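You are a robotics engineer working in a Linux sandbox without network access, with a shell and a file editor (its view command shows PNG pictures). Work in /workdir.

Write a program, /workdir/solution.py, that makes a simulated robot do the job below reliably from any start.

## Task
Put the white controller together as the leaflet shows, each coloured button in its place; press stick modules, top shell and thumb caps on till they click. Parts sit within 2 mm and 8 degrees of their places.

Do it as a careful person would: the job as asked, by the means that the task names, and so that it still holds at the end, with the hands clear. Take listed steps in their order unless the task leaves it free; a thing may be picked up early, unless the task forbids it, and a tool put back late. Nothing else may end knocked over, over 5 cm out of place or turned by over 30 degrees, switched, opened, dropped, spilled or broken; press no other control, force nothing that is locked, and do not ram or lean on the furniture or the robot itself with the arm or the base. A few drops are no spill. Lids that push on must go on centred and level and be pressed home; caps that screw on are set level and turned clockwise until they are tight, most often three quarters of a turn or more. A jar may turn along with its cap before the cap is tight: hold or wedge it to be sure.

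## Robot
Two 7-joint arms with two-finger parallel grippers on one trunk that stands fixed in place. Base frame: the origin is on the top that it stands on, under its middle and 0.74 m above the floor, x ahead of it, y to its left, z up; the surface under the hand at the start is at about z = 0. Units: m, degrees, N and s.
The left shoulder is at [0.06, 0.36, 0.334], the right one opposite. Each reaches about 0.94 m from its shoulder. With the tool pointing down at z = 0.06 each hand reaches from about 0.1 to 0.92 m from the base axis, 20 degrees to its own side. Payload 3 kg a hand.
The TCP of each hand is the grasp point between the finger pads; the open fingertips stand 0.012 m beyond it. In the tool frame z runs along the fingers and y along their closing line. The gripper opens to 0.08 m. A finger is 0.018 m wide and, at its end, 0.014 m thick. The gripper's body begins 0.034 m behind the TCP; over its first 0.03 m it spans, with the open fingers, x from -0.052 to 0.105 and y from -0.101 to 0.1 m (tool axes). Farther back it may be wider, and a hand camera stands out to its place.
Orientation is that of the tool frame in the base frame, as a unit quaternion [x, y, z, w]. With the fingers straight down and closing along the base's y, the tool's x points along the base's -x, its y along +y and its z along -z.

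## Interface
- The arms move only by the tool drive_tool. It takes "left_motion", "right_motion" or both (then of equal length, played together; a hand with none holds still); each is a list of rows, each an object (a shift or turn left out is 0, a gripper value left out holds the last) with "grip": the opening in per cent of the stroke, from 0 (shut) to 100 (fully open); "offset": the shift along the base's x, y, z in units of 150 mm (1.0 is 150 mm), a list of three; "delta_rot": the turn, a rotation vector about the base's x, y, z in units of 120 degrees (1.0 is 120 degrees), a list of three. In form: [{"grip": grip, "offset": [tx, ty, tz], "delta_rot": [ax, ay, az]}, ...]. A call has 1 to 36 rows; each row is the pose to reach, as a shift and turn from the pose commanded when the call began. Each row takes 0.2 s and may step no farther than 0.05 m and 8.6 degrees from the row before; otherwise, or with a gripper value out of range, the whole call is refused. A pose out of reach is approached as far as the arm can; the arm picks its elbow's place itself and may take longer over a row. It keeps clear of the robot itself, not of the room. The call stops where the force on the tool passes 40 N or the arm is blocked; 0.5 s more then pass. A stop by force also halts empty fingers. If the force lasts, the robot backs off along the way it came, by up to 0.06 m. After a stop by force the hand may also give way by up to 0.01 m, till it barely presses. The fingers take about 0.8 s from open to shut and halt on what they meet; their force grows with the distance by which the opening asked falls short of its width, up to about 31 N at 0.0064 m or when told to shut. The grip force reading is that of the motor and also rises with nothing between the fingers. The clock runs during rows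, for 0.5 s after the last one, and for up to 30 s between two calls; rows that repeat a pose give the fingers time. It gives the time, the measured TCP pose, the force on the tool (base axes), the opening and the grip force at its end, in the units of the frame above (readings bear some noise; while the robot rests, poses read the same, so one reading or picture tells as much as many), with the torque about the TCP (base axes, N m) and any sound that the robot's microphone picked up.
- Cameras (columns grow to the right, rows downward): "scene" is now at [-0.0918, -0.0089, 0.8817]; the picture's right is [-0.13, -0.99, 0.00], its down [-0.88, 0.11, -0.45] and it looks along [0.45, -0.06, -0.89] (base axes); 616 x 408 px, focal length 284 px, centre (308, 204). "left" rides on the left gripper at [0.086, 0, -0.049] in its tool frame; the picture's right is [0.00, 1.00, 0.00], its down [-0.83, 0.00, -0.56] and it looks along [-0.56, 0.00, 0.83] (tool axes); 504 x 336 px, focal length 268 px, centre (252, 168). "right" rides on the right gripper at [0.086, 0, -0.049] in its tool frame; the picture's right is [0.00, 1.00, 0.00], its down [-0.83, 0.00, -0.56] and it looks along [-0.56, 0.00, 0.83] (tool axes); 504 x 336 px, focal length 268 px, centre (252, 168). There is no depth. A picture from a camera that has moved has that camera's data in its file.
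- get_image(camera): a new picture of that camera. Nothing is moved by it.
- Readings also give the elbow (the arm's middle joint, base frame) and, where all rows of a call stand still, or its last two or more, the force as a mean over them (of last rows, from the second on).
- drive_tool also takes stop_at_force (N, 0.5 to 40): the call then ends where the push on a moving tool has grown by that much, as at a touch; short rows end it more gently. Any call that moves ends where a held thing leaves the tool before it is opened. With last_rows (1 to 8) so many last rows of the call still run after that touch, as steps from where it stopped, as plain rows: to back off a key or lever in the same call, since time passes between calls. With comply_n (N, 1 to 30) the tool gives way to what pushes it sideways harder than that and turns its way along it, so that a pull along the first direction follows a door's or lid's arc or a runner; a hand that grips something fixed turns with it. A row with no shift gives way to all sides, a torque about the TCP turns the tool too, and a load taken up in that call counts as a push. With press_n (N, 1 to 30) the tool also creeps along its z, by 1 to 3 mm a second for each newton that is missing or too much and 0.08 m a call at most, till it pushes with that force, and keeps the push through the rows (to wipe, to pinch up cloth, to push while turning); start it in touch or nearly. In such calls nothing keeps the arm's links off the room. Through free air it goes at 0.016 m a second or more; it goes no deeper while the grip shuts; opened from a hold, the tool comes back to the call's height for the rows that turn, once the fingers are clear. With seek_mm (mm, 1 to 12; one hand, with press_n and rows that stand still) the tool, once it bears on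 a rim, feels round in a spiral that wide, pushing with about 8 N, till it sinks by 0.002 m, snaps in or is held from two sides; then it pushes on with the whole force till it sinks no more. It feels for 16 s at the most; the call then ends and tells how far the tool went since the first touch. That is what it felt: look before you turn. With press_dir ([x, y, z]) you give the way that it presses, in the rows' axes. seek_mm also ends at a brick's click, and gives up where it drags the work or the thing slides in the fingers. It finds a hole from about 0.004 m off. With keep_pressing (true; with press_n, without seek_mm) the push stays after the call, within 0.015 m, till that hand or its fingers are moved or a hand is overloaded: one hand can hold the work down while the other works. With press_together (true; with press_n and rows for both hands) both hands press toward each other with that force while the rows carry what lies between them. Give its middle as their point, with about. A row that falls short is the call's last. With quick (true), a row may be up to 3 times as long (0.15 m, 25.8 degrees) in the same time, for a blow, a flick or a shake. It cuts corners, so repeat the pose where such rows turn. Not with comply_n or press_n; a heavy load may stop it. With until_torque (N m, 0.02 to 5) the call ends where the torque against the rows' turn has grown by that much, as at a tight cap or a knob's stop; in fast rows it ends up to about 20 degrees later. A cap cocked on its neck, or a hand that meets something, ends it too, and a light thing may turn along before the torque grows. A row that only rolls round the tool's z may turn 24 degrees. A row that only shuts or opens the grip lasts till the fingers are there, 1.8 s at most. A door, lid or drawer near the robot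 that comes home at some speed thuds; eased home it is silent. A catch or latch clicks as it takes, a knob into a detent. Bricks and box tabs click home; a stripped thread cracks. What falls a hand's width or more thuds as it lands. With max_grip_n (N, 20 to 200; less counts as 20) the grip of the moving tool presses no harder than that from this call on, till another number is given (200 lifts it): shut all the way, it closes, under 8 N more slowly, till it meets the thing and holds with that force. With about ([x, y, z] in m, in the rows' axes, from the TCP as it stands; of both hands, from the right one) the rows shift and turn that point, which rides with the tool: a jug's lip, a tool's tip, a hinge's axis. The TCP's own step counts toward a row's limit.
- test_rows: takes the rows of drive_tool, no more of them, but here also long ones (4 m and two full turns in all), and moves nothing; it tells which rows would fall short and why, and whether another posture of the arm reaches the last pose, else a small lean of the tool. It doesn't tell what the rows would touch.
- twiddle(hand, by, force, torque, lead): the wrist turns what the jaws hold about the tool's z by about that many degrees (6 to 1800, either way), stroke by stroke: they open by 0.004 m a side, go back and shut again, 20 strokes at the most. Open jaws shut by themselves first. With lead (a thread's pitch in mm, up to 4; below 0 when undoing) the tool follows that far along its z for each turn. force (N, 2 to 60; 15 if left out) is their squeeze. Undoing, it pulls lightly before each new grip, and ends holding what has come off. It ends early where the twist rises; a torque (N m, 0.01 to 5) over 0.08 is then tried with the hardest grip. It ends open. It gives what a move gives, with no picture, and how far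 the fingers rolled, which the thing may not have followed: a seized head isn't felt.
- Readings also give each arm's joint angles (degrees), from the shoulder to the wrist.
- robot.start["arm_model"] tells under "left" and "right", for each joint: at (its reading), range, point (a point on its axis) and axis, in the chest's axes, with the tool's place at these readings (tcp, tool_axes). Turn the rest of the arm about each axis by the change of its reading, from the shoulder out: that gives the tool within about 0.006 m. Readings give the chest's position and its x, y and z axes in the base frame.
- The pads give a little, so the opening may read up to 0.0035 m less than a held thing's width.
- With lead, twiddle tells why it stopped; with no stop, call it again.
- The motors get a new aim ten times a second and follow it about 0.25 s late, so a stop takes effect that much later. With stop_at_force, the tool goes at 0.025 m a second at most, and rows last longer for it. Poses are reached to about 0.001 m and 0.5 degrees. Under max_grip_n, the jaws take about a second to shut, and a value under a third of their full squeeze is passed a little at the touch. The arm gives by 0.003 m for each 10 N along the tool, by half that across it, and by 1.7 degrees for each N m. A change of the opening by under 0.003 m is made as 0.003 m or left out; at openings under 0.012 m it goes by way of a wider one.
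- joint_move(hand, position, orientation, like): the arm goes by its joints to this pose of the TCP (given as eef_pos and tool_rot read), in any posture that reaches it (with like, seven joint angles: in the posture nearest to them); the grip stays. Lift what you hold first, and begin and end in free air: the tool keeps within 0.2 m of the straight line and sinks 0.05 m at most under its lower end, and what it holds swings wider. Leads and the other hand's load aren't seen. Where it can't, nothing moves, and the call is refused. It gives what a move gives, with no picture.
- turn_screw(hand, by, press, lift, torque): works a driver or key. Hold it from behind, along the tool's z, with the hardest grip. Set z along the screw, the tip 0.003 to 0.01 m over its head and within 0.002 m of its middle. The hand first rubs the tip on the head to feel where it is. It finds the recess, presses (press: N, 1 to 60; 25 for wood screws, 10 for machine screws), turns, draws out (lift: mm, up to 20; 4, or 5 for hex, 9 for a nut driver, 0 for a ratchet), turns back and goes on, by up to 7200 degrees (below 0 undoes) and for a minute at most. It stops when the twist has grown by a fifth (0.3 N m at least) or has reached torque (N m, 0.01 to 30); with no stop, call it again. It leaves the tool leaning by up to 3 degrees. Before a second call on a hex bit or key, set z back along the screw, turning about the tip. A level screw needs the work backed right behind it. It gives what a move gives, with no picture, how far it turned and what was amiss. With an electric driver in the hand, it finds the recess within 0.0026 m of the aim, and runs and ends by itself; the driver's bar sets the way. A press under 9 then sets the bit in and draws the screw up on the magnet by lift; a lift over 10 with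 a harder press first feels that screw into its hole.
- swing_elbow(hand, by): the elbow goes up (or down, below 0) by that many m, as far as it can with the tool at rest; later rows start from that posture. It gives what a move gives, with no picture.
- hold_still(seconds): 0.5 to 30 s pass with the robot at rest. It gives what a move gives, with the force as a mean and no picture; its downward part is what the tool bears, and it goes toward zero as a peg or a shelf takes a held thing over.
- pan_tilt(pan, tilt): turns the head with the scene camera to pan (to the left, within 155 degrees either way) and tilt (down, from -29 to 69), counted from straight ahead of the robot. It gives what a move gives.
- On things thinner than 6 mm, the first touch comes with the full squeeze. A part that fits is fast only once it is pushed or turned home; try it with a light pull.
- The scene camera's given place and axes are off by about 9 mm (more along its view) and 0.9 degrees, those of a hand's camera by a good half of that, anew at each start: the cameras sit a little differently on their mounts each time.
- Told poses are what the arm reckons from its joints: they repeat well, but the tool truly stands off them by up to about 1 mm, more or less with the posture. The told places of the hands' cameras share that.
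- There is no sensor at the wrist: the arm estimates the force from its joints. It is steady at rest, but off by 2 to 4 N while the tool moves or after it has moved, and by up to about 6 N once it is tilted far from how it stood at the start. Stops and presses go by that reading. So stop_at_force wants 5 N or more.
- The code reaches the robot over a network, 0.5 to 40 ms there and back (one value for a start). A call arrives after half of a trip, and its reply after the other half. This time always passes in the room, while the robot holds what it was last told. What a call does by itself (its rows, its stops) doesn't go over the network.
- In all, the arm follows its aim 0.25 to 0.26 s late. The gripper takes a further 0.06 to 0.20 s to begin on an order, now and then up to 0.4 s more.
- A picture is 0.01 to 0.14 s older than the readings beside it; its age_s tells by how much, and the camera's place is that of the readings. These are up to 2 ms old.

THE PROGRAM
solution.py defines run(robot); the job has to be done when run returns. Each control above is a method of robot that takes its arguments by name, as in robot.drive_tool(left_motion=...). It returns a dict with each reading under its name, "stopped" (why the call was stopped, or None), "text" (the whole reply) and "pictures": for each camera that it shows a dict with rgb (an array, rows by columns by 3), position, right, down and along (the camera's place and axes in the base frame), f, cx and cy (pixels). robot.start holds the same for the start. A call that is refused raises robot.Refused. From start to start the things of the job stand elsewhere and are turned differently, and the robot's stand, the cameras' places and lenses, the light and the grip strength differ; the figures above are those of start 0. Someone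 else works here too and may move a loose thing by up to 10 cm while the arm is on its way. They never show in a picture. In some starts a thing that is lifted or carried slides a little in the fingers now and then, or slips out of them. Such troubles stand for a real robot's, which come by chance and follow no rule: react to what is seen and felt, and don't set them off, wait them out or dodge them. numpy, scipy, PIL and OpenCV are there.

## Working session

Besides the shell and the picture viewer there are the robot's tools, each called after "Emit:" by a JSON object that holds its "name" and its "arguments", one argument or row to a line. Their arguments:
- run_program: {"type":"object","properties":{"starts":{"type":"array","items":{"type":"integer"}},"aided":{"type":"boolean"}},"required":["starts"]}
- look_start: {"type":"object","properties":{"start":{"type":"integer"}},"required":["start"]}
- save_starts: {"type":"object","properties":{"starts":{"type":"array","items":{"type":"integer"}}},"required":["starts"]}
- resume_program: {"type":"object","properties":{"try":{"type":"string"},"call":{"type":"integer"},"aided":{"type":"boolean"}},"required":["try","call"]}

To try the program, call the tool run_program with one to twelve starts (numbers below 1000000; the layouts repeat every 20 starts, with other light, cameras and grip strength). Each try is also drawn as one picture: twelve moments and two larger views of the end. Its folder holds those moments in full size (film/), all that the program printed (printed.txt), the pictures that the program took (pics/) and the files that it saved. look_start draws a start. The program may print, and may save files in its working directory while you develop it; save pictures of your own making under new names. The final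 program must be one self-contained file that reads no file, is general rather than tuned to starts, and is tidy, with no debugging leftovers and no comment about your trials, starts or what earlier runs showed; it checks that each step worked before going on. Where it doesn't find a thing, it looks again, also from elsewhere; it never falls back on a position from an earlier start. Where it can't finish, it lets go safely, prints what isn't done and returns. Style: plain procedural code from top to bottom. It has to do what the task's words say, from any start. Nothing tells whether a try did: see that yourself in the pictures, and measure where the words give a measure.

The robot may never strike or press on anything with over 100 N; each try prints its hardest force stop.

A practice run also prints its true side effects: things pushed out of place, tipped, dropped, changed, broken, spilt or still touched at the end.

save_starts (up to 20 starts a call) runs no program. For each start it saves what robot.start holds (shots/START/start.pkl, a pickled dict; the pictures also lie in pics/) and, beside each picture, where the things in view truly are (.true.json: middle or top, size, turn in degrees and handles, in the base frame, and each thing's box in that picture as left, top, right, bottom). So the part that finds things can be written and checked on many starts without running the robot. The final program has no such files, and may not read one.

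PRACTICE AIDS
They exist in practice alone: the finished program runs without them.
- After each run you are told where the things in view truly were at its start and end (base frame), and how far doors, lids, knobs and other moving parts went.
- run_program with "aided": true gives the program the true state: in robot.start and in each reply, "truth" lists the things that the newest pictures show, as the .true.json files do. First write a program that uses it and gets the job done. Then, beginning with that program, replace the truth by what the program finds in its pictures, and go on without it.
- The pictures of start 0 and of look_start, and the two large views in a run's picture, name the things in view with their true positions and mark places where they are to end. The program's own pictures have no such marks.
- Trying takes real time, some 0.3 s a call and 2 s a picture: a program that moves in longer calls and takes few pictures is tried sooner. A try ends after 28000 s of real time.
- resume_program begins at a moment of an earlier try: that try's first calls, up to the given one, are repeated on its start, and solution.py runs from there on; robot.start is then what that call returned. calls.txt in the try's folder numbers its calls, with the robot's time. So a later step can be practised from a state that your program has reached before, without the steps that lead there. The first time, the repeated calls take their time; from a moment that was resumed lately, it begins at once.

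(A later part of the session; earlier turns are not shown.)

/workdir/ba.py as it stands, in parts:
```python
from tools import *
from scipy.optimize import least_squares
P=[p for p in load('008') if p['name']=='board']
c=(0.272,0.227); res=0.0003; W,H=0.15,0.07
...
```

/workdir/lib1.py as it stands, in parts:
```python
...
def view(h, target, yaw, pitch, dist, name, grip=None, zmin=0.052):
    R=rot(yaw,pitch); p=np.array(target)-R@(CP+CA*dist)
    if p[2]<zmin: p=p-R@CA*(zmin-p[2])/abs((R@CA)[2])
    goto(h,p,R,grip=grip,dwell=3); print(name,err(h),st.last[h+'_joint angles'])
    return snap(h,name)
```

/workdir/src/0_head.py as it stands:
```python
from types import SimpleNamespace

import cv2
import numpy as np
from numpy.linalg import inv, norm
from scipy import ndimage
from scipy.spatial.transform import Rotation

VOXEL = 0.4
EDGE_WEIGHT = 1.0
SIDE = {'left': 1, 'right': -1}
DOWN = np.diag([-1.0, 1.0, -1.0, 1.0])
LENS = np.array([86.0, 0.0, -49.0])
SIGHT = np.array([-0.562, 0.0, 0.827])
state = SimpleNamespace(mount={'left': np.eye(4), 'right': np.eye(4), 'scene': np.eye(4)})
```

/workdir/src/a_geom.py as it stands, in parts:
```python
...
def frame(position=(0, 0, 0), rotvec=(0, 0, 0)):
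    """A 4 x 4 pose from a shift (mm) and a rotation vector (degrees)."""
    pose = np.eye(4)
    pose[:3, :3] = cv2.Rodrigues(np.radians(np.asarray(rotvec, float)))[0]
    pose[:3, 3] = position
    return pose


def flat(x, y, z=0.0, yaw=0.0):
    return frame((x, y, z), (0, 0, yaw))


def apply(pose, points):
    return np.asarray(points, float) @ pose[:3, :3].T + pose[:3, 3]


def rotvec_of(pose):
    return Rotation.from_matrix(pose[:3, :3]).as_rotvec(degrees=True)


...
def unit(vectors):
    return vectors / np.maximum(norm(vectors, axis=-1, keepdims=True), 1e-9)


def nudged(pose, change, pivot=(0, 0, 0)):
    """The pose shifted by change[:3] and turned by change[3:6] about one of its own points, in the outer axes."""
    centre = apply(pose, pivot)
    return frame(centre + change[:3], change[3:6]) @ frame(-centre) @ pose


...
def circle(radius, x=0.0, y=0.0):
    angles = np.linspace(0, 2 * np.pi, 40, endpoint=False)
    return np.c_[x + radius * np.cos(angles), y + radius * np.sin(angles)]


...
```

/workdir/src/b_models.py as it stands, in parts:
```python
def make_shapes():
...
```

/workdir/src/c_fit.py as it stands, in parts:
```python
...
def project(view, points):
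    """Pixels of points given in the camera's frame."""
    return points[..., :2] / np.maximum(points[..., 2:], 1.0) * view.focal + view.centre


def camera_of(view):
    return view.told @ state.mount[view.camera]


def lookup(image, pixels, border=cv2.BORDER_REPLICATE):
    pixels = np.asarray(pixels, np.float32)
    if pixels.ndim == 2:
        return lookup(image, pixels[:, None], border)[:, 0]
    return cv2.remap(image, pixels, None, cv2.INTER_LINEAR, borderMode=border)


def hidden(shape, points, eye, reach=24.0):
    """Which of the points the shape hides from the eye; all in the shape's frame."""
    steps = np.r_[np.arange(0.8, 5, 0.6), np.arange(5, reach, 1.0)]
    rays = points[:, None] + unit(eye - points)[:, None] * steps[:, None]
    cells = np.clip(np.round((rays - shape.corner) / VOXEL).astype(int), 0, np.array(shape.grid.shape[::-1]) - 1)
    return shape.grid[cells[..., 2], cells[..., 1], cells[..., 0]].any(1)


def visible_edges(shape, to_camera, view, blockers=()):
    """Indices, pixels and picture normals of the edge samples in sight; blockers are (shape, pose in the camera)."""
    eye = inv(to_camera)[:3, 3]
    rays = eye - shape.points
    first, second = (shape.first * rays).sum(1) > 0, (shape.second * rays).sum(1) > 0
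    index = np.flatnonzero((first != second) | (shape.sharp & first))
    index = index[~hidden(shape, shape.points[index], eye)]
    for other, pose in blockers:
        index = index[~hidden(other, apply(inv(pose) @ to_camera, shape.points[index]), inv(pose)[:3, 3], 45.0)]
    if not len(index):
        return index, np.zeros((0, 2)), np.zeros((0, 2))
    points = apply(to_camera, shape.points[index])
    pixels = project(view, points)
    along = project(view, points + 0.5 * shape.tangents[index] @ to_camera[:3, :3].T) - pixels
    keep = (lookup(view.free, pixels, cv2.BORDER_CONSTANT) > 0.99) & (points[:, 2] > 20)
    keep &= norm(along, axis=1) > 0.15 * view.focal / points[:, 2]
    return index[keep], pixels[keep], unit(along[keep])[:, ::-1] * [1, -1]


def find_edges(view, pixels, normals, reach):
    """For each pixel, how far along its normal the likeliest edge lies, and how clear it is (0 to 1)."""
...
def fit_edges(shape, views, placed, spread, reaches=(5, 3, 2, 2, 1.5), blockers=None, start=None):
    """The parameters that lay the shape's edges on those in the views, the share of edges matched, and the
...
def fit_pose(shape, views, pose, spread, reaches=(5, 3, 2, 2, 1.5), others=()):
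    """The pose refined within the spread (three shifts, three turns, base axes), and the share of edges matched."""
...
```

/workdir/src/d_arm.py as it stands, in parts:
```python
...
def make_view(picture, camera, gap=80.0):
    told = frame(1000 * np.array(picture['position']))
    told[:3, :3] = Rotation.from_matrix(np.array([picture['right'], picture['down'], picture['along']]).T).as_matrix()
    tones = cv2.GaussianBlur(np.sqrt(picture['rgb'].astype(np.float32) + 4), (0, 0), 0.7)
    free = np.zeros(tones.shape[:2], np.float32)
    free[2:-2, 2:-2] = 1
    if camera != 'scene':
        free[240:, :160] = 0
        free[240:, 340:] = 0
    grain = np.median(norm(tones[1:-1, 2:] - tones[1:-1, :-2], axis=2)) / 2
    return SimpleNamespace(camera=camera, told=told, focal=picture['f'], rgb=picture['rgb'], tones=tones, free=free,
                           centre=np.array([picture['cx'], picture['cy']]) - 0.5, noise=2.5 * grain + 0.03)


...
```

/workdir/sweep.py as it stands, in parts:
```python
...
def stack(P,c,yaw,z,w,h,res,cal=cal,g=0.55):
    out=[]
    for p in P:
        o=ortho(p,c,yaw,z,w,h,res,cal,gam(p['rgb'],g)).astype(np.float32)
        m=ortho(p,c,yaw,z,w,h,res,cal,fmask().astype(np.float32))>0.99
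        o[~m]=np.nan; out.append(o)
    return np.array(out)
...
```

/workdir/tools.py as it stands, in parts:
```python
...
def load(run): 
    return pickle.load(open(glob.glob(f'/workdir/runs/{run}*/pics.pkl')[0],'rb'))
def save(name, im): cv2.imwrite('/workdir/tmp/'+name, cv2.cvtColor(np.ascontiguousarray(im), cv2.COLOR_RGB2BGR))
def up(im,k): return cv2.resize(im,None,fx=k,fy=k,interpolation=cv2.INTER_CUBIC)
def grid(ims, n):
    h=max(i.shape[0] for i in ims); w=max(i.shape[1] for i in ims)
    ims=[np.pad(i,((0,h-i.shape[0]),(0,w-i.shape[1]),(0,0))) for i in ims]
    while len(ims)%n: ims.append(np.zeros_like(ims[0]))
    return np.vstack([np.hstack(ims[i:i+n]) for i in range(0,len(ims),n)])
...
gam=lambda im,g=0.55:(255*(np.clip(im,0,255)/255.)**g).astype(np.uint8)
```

View /workdir/tmp/a.png

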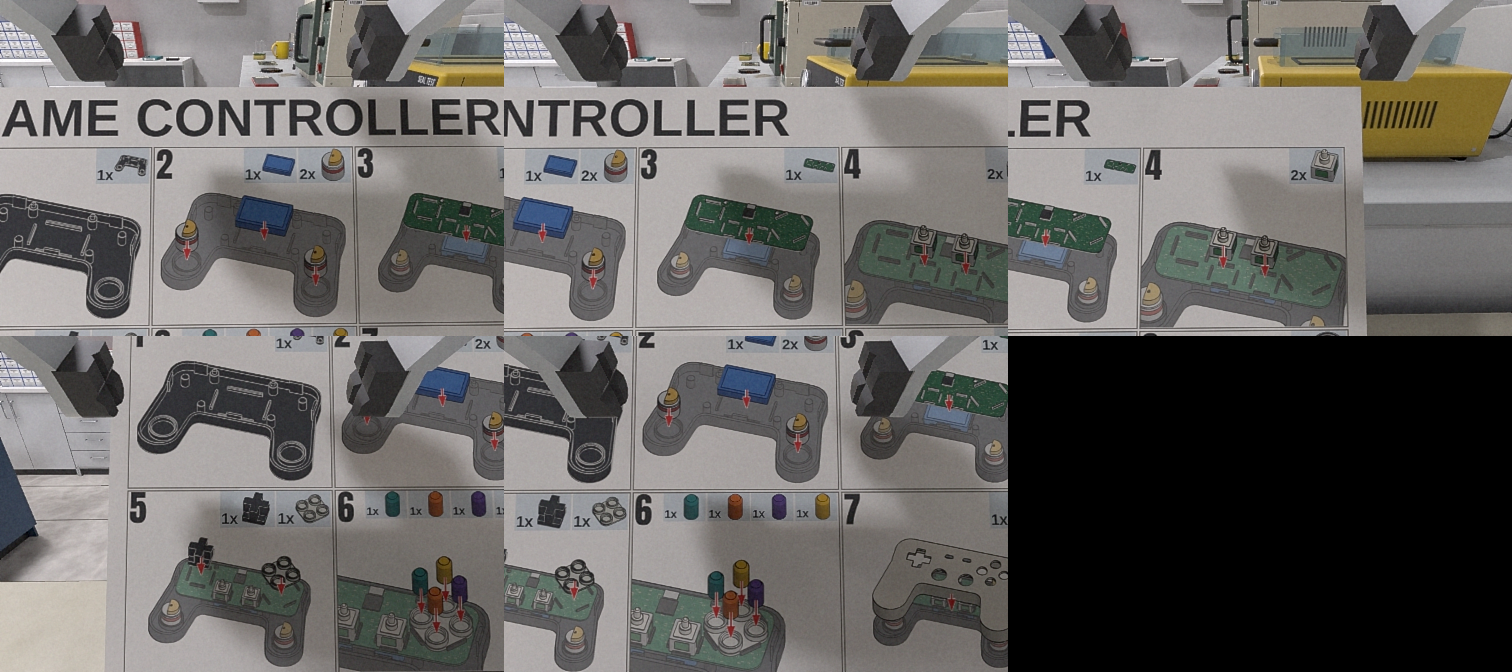

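View /workdir/tmp/b.png

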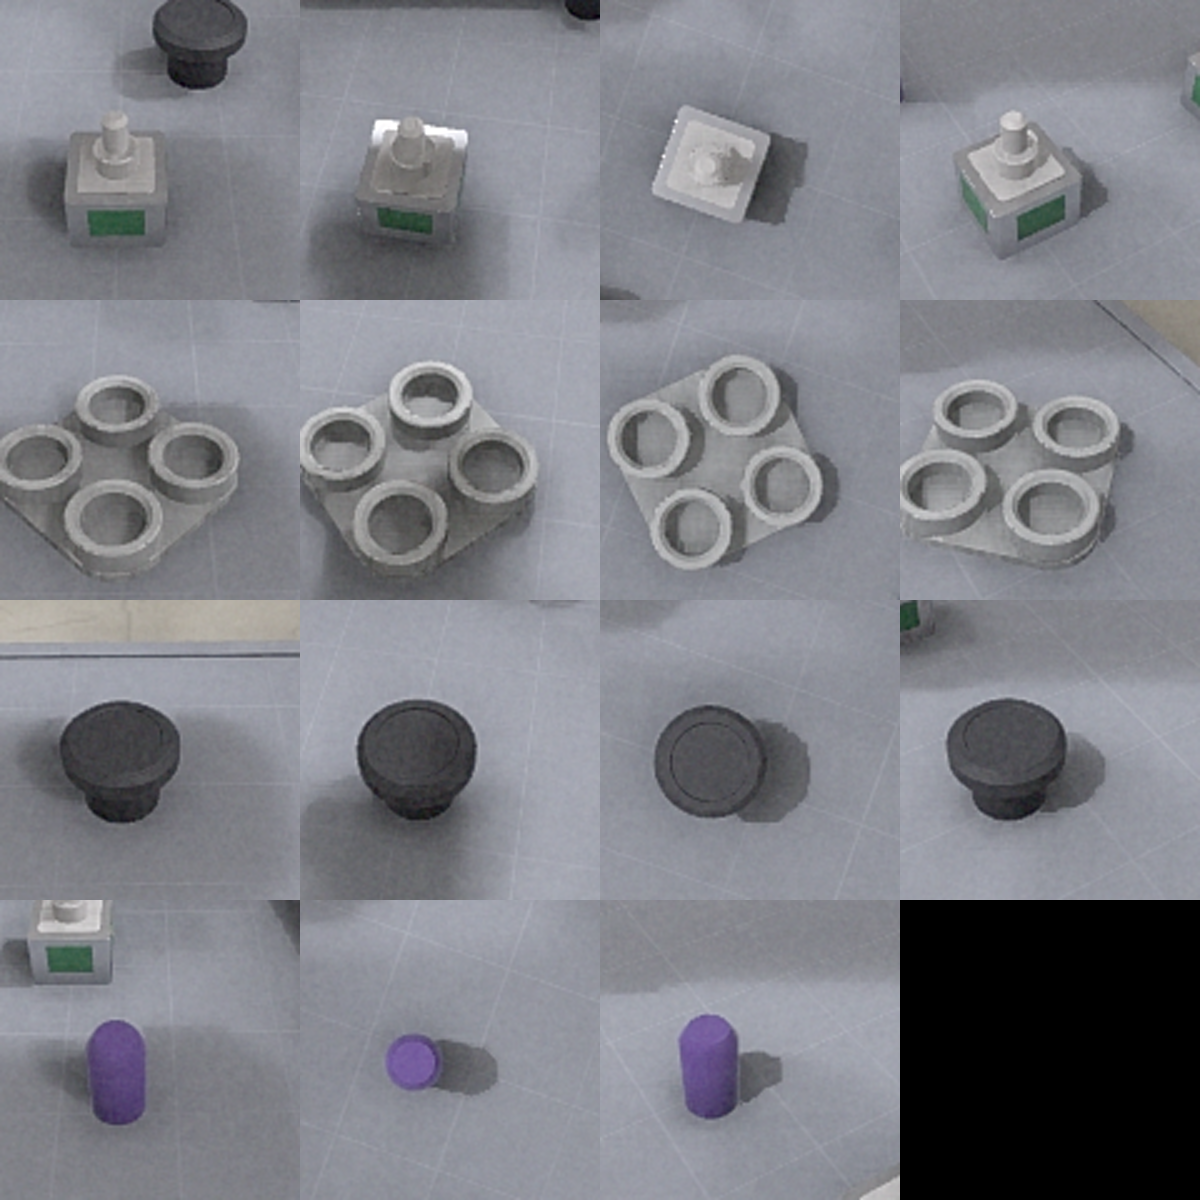

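```bash
cd /workdir && cat >> src/c_fit.py <<'EOF'


def fit_mount(hand, shape, views, pose):
    """Find how the hand's camera sits from views of one part; gives the part's pose and the share of edges matched."""
    def placed(values, view):
        return inv(view.told @ mount @ frame(values[6:9], values[9:])) @ nudged(pose, values, shape.middle)

    mount = state.mount[hand]
    values, match, _ = fit_edges(shape, views, placed, [8, 8, 6, 0.3, 0.3, 3, 4, 4, 6, 0.7, 0.7, 0.7],
                                 (10, 8, 6, 4, 3, 2, 2, 1.5))
    state.mount[hand] = mount @ frame(values[6:9], values[9:])
    return nudged(pose, values, shape.middle), match
EOF
cat > dev.py <<'EOF'
import glob
for _f in sorted(glob.glob('/workdir/src/[0a-y]_*.py')): exec(compile(open(_f).read(),_f,'exec'))
from tools import load, save, up, grid, survey, truth, gam
import time
np.set_printoptions(precision=2,suppress=True,linewidth=200)
def mkview(p,camera=None):
    camera=camera or p.get('cam','right')
    return make_view(p,camera,p['read'].get(camera+'_finger_gap',0.08)*1000 if 'read' in p else 80)
def overlay(view,items,k=4,g=0.6,crop=None,pad=15):
    im=up(gam(view.rgb,g),k).copy(); allp=[]
    for shape,pose in items:
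        i,px,n=visible_edges(shape,inv(camera_of(view))@pose,view); allp.append(px)
        for u,v in px: cv2.circle(im,(int(round((u+.5)*k-.5)),int(round((v+.5)*k-.5))),0 if k<4 else 1,(255,0,0),-1)
    px=np.vstack(allp)
    if len(px)==0: return im[:10,:10]
    lo=np.maximum(px.min(0)-pad,0).astype(int)*k; hi=(px.max(0)+pad).astype(int)*k
    if crop: c=px.mean(0).astype(int); lo=np.maximum(c-crop//2,0)*k; hi=lo+crop*k
    return np.ascontiguousarray(im[lo[1]:hi[1],lo[0]:hi[0]][::-1,::-1])
def residuals(shape,views,poses,names=None,reach=2.5):
    """per edge group: best dx,dy,dz,dr"""
    data={}
    for v,pose in zip(views,poses):
        T=inv(camera_of(v))@pose; i,px,n=visible_edges(shape,T,v)
        if len(i)<5: continue
        o,c=find_edges(v,px,n,reach); out=unit((shape.first[i]+shape.second[i])*[1,1,0])
        J=np.stack([((project(v,apply(T,shape.points[i]+0.01*d))-px)*n).sum(1)/0.01 for d in (np.eye(3)[0],np.eye(3)[1],np.eye(3)[2],out)],1)
        for g in np.unique(shape.group[i]):
            m=shape.group[i]==g; data.setdefault(g,[]).append(np.c_[J[m],o[m],c[m]])
    for g in sorted(data):
        D=np.vstack(data[g]); J,o,c=D[:,:4],D[:,4],D[:,5]; x=np.zeros(4)
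        if len(D)<15: continue
        for s in (2,1,.6,.5,.5,.5):
            w=c/(1+((o-J@x)/s)**2)**2; x=np.linalg.solve(J.T@(J*w[:,None])+np.eye(4)*2,J.T@(w*o))
        print(g//3,['bot','top','side'][g%3],len(D),'dx,dy,dz,dr',x,'q %.2f'%w.mean())
EOF
cat > m3.py <<'EOF'
from dev import *
S=make_shapes()
for run,n in (('008',16),('009',6)):
    A=load(run); state.mount['right']=np.eye(4)
    V=[mkview(p) for p in A if p['name']=='shell']
    t=time.time(); pose,m=fit_mount('right',S['lower shell'],V,flat(338.5,30,7,-90)); print(pose[:3,3],rotvec_of(pose),m,time.time()-t, state.mount['right'][:3,3],rotvec_of(state.mount['right']))
    np.save('mount%s.npy'%run,state.mount['right'])
ims=[]
for name,shape,pose in (('mod','module',flat(313,-100,7.2,-90)),('pad','button pad',flat(373,-195,7.2,-90)),('cap','cap',flat(257,-150,7.2,0)),('but','button',flat(353,-90,7.2,0))):
    V=[mkview(p) for p in A if p['name']==name]
    pose,m=fit_pose(S[shape],V,pose,[3,3,0,0,0,3],(8,5,3,2,2)); print(name,pose[:3,3],rotvec_of(pose),m)
    residuals(S[shape],V,[pose]*len(V),reach=3)
    ims+=[overlay(v,[(S[shape],pose)],k=5 if name!='pad' else 3,crop=70 if name!='pad' else 116) for v in V]
save('a.png',grid(ims,4))
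EOF
python m3.py
```

```text
[337.08  31.9    7.27] [ -0.01   0.08 -90.01] 0.6796738392264429 0.9977197647094727 [ 1.2   2.37 -5.05] [-0.18 -0.18  0.18]
[338.86  30.02   9.67] [  1.52   0.24 -86.74] 0.3713670064707829 0.37242889404296875 [-0.63  3.04 -0.57] [ 0.26 -0.91 -3.31]
mod [ 313.85 -100.16    7.2 ] [  0.     0.   -88.71] 0.2837496706824487
0 bot 114 dx,dy,dz,dr [-0.3   0.09 -0.32 -0.28] q 0.24
0 top 345 dx,dy,dz,dr [-0.05  0.29 -0.19 -0.1 ] q 0.21
0 side 136 dx,dy,dz,dr [ 0.02 -0.02  0.   -0.17] q 0.11
1 bot 49 dx,dy,dz,dr [ 0.09 -0.1   0.19 -0.1 ] q 0.15
1 top 112 dx,dy,dz,dr [ 0.13 -0.02  0.08  0.22] q 0.19
1 side 24 dx,dy,dz,dr [ 0.22 -0.25  0.    0.14] q 0.25
2 bot 34 dx,dy,dz,dr [-0.04  0.09 -0.13 -0.05] q 0.22
2 top 80 dx,dy,dz,dr [-0.43 -0.03  0.13  0.07] q 0.24
2 side 54 dx,dy,dz,dr [-0.22  0.31 -0.   -0.16] q 0.18
pad [ 373.17 -194.46    7.2 ] [  0.     0.   -89.82] 0.30820552067752893
0 bot 156 dx,dy,dz,dr [-0.    0.12 -0.05 -0.07] q 0.17
0 top 343 dx,dy,dz,dr [-0.04  0.02  0.02  0.07] q 0.15
1 bot 75 dx,dy,dz,dr [-0.07  0.01  0.13 -0.14] q 0.12
1 top 180 dx,dy,dz,dr [ 0.    0.05 -0.1   0.  ] q 0.17
1 side 24 dx,dy,dz,dr [ 0.18  0.29 -0.   -0.02] q 0.29
2 bot 70 dx,dy,dz,dr [-0.28  0.06  0.05 -0.06] q 0.16
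2 top 136 dx,dy,dz,dr [-0.04 -0.04 -0.17 -0.11] q 0.19
2 side 20 dx,dy,dz,dr [-0.19  0.17 -0.   -0.02] q 0.38
3 bot 67 dx,dy,dz,dr [ 0.07 -0.06 -0.12 -0.09] q 0.21
3 top 180 dx,dy,dz,dr [ 0.02  0.04 -0.16 -0.02] q 0.17
3 side 21 dx,dy,dz,dr [-0.18 -0.21 -0.   -0.03] q 0.19
4 bot 74 dx,dy,dz,dr [-0.15 -0.01 -0.32 -0.11] q 0.20
4 top 136 dx,dy,dz,dr [ 0.05  0.07 -0.06 -0.13] q 0.16
4 side 20 dx,dy,dz,dr [ 0.28 -0.03  0.   -0.21] q 0.26
5 bot 75 dx,dy,dz,dr [-0.26  0.26  0.18  0.02] q 0.14
5 top 180 dx,dy,dz,dr [ 0.25  0.24  0.05 -0.12] q 0.19
5 side 24 dx,dy,dz,dr [-0.43 -0.44  0.    0.16] q 0.40
6 bot 70 dx,dy,dz,dr [-0.05 -0.09  0.03  0.09] q 0.19
6 top 136 dx,dy,dz,dr [ 0.25 -0.2  -0.11 -0.05] q 0.14
6 side 17 dx,dy,dz,dr [-0.04 -0.15 -0.   -0.18] q 0.19
7 bot 79 dx,dy,dz,dr [-0.05  0.04 -0.22  0.02] q 0.22
7 top 180 dx,dy,dz,dr [-0.03 -0.06 -0.13 -0.01] q 0.14
7 side 24 dx,dy,dz,dr [-0.07  0.1  -0.    0.26] q 0.17
8 bot 72 dx,dy,dz,dr [-0.33 -0.16 -0.35 -0.18] q 0.25
8 top 136 dx,dy,dz,dr [-0.13  0.   -0.05 -0.05] q 0.19
8 side 20 dx,dy,dz,dr [-0.07 -0.01 -0.   -0.34] q 0.31
cap [ 256.42 -150.67    7.2 ] [0.   0.   0.16] 0.2768935472814766
0 bot 66 dx,dy,dz,dr [-0.01 -0.28 -0.05  0.02] q 0.28
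0 side 15 dx,dy,dz,dr [ 0.16  0.13  0.   -0.17] q 0.50
1 bot 112 dx,dy,dz,dr [ 0.03 -0.11 -0.08  0.04] q 0.15
1 top 340 dx,dy,dz,dr [-0.12 -0.04 -0.23  0.04] q 0.11
1 side 20 dx,dy,dz,dr [ 0.04 -0.14  0.    0.14] q 0.16
but [355.71 -91.92   7.2 ] [ 0.    0.   -0.03] 0.26354407201864394
0 bot 41 dx,dy,dz,dr [ 0.32  0.42 -0.31  0.04] q 0.51
0 top 129 dx,dy,dz,dr [ 0.14 -0.03 -0.43 -0.41] q 0.13
0 side 88 dx,dy,dz,dr [ 0.14  0.05 -0.    0.03] q 0.24
1 bot 33 dx,dy,dz,dr [ 0.06 -0.17 -0.14  0.06] q 0.17
1 top 102 dx,dy,dz,dr [ 0.06 -0.09 -0.69 -0.21] q 0.28
```

View /workdir/tmp/a.png

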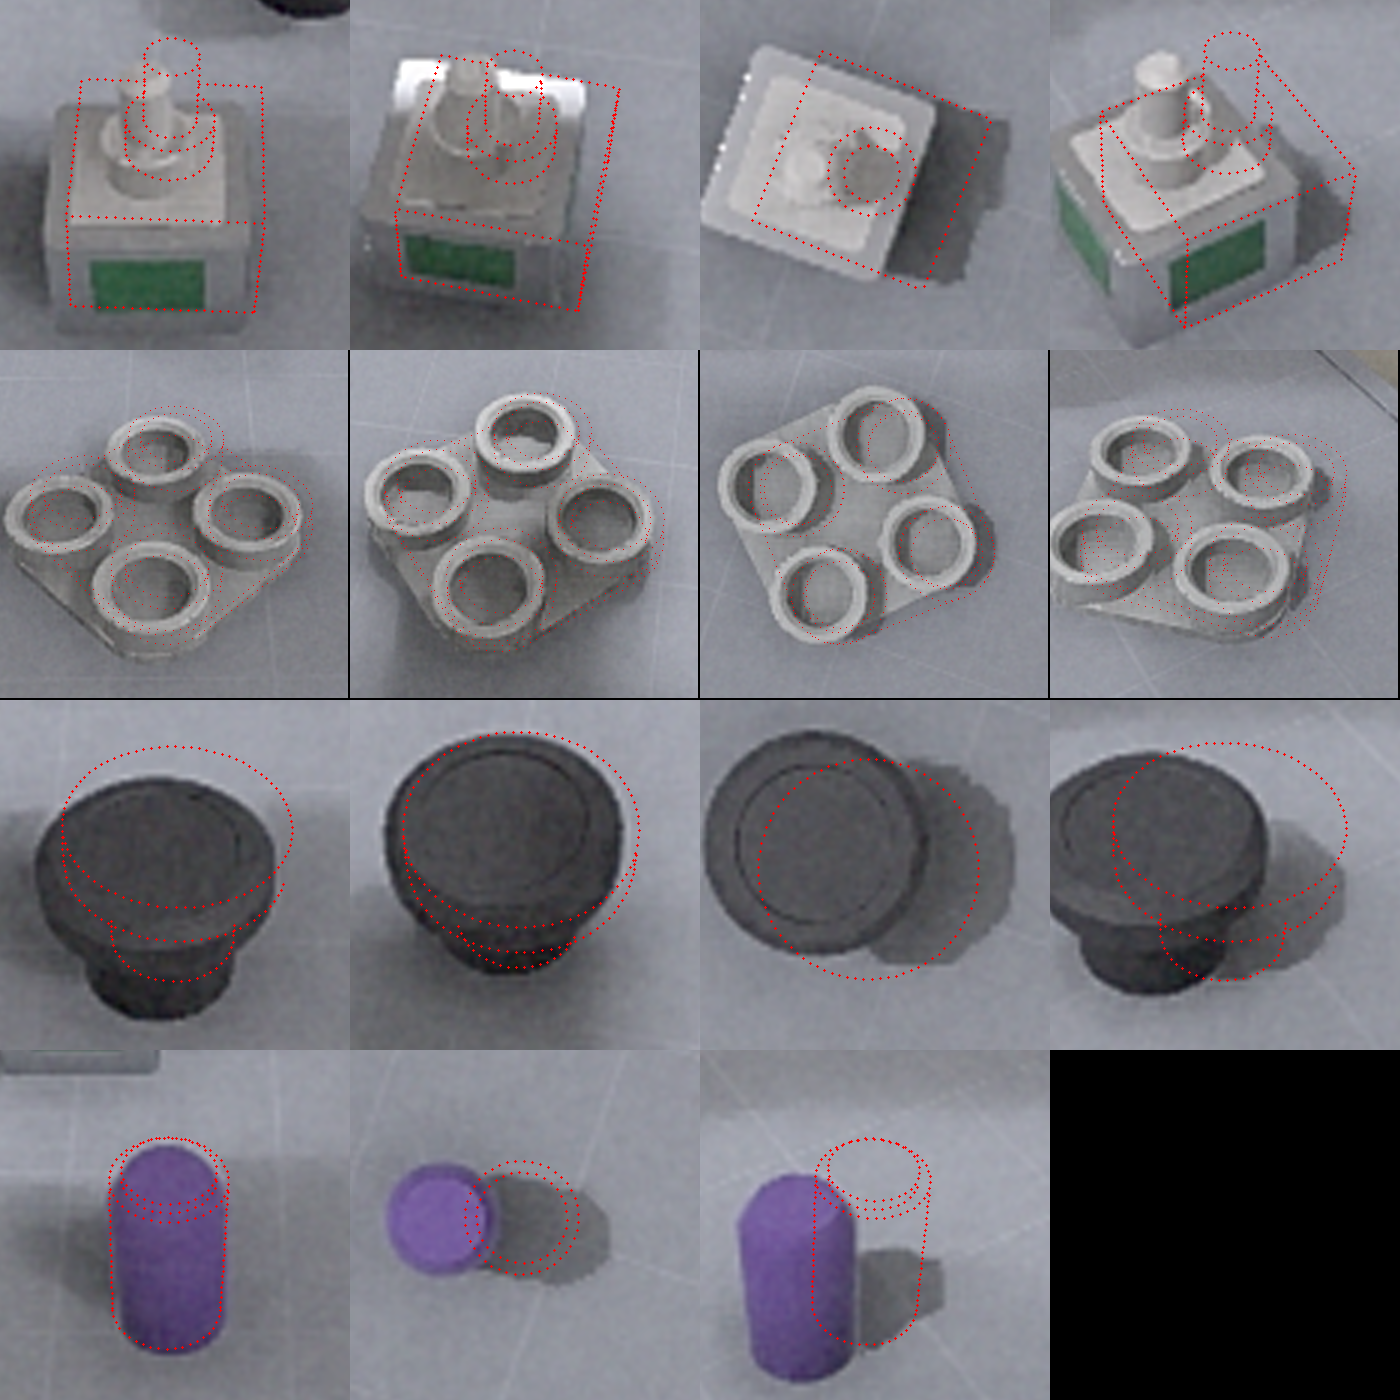

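```bash
cd /workdir && python - <<'EOF'
s=open('src/c_fit.py').read()
s=s[:s.index('def fit_mount')]
s+='''def edge_field(view, blur):
    """The picture's edges as doubled-angle unit vectors, blurred by so many pixels."""
    if blur not in view.fields:
        gy, gx = np.gradient(view.tones, axis=(0, 1))
        power = (gx ** 2 + gy ** 2).sum(2)
        around = cv2.GaussianBlur(power, (0, 0), 2.0)
        weight = view.free / (0.5 * power + 0.5 * around + view.noise ** 2)
        field = np.dstack([(gx ** 2 - gy ** 2).sum(2) * weight, (2 * gx * gy).sum(2) * weight])
        view.fields[blur] = cv2.GaussianBlur(field, (0, 0), blur)
    return view.fields[blur]


def scan(shape, views, poses, radius, step=1.0, count=120):
    """Slide each pose over the table within the radius; gives (score, pose) of each one's best place, best first."""
    line = np.arange(-int(radius / step), int(radius / step) + 1) * step
    shifts = np.array([(x, y) for x in line for y in line if np.hypot(x, y) <= radius], np.float32)
    found = []
    for pose in poses:
        scores = np.zeros(len(shifts))
        for view in views:
            to_camera = inv(camera_of(view))
            index, pixels, normals = visible_edges(shape, to_camera @ pose, view, count=count)
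            if len(index) < 5:
                continue
            points = apply(to_camera @ pose, shape.points[index]).astype(np.float32)
            moved = project(view, points + (shifts @ to_camera[:3, :2].T.astype(np.float32))[:, None])
            blur = max(0.5, round(step * view.focal / points[:, 2].mean()) * 0.5)
            doubled = np.c_[normals[:, 0] ** 2 - normals[:, 1] ** 2, 2 * normals[:, 0] * normals[:, 1]]
            seen = lookup(edge_field(view, blur), moved, cv2.BORDER_CONSTANT)
            scores += seen.reshape(len(shifts), -1) @ doubled.ravel().astype(np.float32) / len(index) / len(views)
        found.append((scores.max(), flat(*shifts[scores.argmax()]) @ pose))
    return sorted(found, key=lambda item: -item[0])


def fit_mount(hand, shape, views, pose):
    """Find how the hand's camera sits from views of one part; gives the part's pose and the share of edges matched."""
    def placed(values, view):
        return inv(view.told @ mount @ frame(values[6:9], values[9:])) @ nudged(pose, values, shape.middle)

    def misses(values):
        offsets = [project(view, apply(placed(values, view), marks)) - seen for view, seen in zip(views, targets)]
        return np.r_[np.ravel(offsets), values / spread]

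    mount, marks, targets = state.mount[hand], shape.points[::60], []
    spread = np.array([8, 8, 6, 0.2, 0.2, 3, 4, 4, 6, 0.7, 0.7, 0.7])
    for view in views:
        rough = scan(shape, [view], [nudged(pose, [0, 0, z, 0, 0, yaw]) for z in (-5, 0, 5) for yaw in (-2, 0, 2)], 16)
        single = fit_pose(shape, [view], rough[0][1], [3, 3, 4, 1, 1, 2])[0]
        targets.append(project(view, apply(inv(camera_of(view)) @ single, marks)))
    start = least_squares(misses, np.zeros(12), loss='cauchy').x
    values, match, _ = fit_edges(shape, views, placed, spread, (3, 2, 2, 1.5), start=start)
    state.mount[hand] = mount @ frame(values[6:9], values[9:])
    return nudged(pose, values, shape.middle), match
'''
s=s.replace("def visible_edges(shape, to_camera, view, blockers=()):","def visible_edges(shape, to_camera, view, blockers=(), count=2000):")
s=s.replace("    index = index[~hidden(shape, shape.points[index], eye)]\n","    index = index[::len(index) // (2 * count) + 1]\n    index = index[~hidden(shape, shape.points[index], eye)]\n")
open('src/c_fit.py','w').write(s)
s=open('src/d_arm.py').read()
s=s.replace("noise=2.5 * grain + 0.03)","noise=2.5 * grain + 0.03, fields={})")
open('src/d_arm.py','w').write(s)
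s=open('src/0_head.py').read()
s=s.replace("from scipy.spatial","from scipy.optimize import least_squares\nfrom scipy.spatial")
open('src/0_head.py','w').write(s)
s=open('m3.py').read()
s=s.replace("    pose,m=fit_pose(S[shape],V,pose,[3,3,0,0,0,3],(8,5,3,2,2))","    pose=scan(S[shape],V,[pose],6)[0][1]; pose,m=fit_pose(S[shape],V,pose,[3,3,0,0,0,3],(3,2,2))")
open('m3.py','w').write(s)
EOF
python m3.py
```

```text
[337.08  31.9    7.27] [ -0.01   0.08 -90.01] 0.6797455833414202 2.3942677974700928 [ 1.2   2.37 -5.05] [-0.18 -0.18  0.18]
[339.25  31.49   7.54] [ -0.08   0.02 -89.77] 0.6843626476793111 1.115675687789917 [-4.47  3.05  4.78] [ 0.15 -0.68  0.25]
mod [314.23 -98.44   7.2 ] [  0.     0.   -89.42] 0.3987608966817023
0 bot 114 dx,dy,dz,dr [ 0.23 -0.27 -0.24  0.25] q 0.36
0 top 343 dx,dy,dz,dr [ 0.05 -0.01 -1.38  0.03] q 0.41
0 side 136 dx,dy,dz,dr [ 0.15  0.1  -0.   -0.33] q 0.46
1 bot 56 dx,dy,dz,dr [ 0.    0.07 -0.64  0.15] q 0.36
1 top 113 dx,dy,dz,dr [ 0.2  -0.18 -0.66 -0.12] q 0.31
1 side 24 dx,dy,dz,dr [ 0.29  0.02  0.   -0.35] q 0.45
2 bot 36 dx,dy,dz,dr [ 0.06  0.05 -0.12 -0.05] q 0.41
2 top 80 dx,dy,dz,dr [ 0.33  0.07 -0.08 -0.05] q 0.18
2 side 54 dx,dy,dz,dr [ 0.02 -0.22  0.   -0.15] q 0.57
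pad [ 374.11 -193.27    7.2 ] [ -0.    -0.   -90.11] 0.39809675407207445
0 bot 156 dx,dy,dz,dr [ 0.1  -0.15  0.12 -0.1 ] q 0.41
0 top 342 dx,dy,dz,dr [ 0.22  0.25 -1.1  -0.15] q 0.41
1 bot 72 dx,dy,dz,dr [-0.45 -0.24 -0.46 -0.25] q 0.29
1 top 180 dx,dy,dz,dr [ 0.23  0.35 -0.03 -0.2 ] q 0.28
1 side 24 dx,dy,dz,dr [ 0.14  0.22 -0.   -0.15] q 0.62
2 bot 72 dx,dy,dz,dr [ 0.16  0.16  0.56 -0.03] q 0.32
2 top 136 dx,dy,dz,dr [-0.04  0.16  0.36  0.13] q 0.27
2 side 18 dx,dy,dz,dr [ 0.02  0.12 -0.    0.46] q 0.58
3 bot 74 dx,dy,dz,dr [-0.23 -0.13 -0.65 -0.1 ] q 0.31
3 top 180 dx,dy,dz,dr [ 0.24  0.22 -0.21 -0.14] q 0.29
3 side 24 dx,dy,dz,dr [ 0.02  0.04 -0.    0.02] q 0.67
4 bot 73 dx,dy,dz,dr [ 0.01  0.1   0.5  -0.1 ] q 0.30
4 top 136 dx,dy,dz,dr [ 0.17 -0.14  0.24  0.01] q 0.24
4 side 19 dx,dy,dz,dr [-0.28 -0.09 -0.    0.01] q 0.71
5 bot 79 dx,dy,dz,dr [-0.04  0.14 -0.86  0.07] q 0.54
5 top 180 dx,dy,dz,dr [ 0.2   0.23 -1.03 -0.19] q 0.43
5 side 24 dx,dy,dz,dr [ 0.03  0.29 -0.   -0.1 ] q 0.71
6 bot 68 dx,dy,dz,dr [0.19 0.18 0.2  0.18] q 0.31
6 top 136 dx,dy,dz,dr [0.11 0.04 0.39 0.02] q 0.29
6 side 16 dx,dy,dz,dr [0.02 0.02 0.   0.49] q 0.52
7 bot 80 dx,dy,dz,dr [ 0.31  0.13 -1.01 -0.09] q 0.45
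7 top 180 dx,dy,dz,dr [ 0.17  0.18 -1.28 -0.17] q 0.44
7 side 23 dx,dy,dz,dr [ 0.01  0.13 -0.   -0.06] q 0.72
8 bot 70 dx,dy,dz,dr [-0.11 -0.08  0.37 -0.  ] q 0.29
8 top 136 dx,dy,dz,dr [ 0.24  0.16  0.3  -0.08] q 0.26
8 side 21 dx,dy,dz,dr [-0.08 -0.24  0.    0.24] q 0.48
cap [ 258.96 -149.      7.2 ] [0.   0.   0.35] 0.2776777956405347
0 bot 66 dx,dy,dz,dr [-0.07 -0.06 -0.34  0.28] q 0.32
1 bot 109 dx,dy,dz,dr [-0.45  0.18 -0.35  0.13] q 0.31
1 top 340 dx,dy,dz,dr [-0.5   0.31 -1.77 -0.09] q 0.47
1 side 19 dx,dy,dz,dr [-0.73  0.17  0.   -0.16] q 0.67
but [354.54 -88.37   7.2 ] [0.   0.   0.94] 0.3869052197954283
0 bot 48 dx,dy,dz,dr [-0.02 -0.11 -0.81 -0.21] q 0.75
0 top 129 dx,dy,dz,dr [ 0.1  -0.27 -0.37 -0.33] q 0.17
0 side 88 dx,dy,dz,dr [ 0.01 -0.04  0.   -0.31] q 0.66
1 bot 41 dx,dy,dz,dr [ 0.08 -0.09  0.05 -0.07] q 0.36
1 top 102 dx,dy,dz,dr [-0.1   0.26 -0.76 -0.11] q 0.24
```

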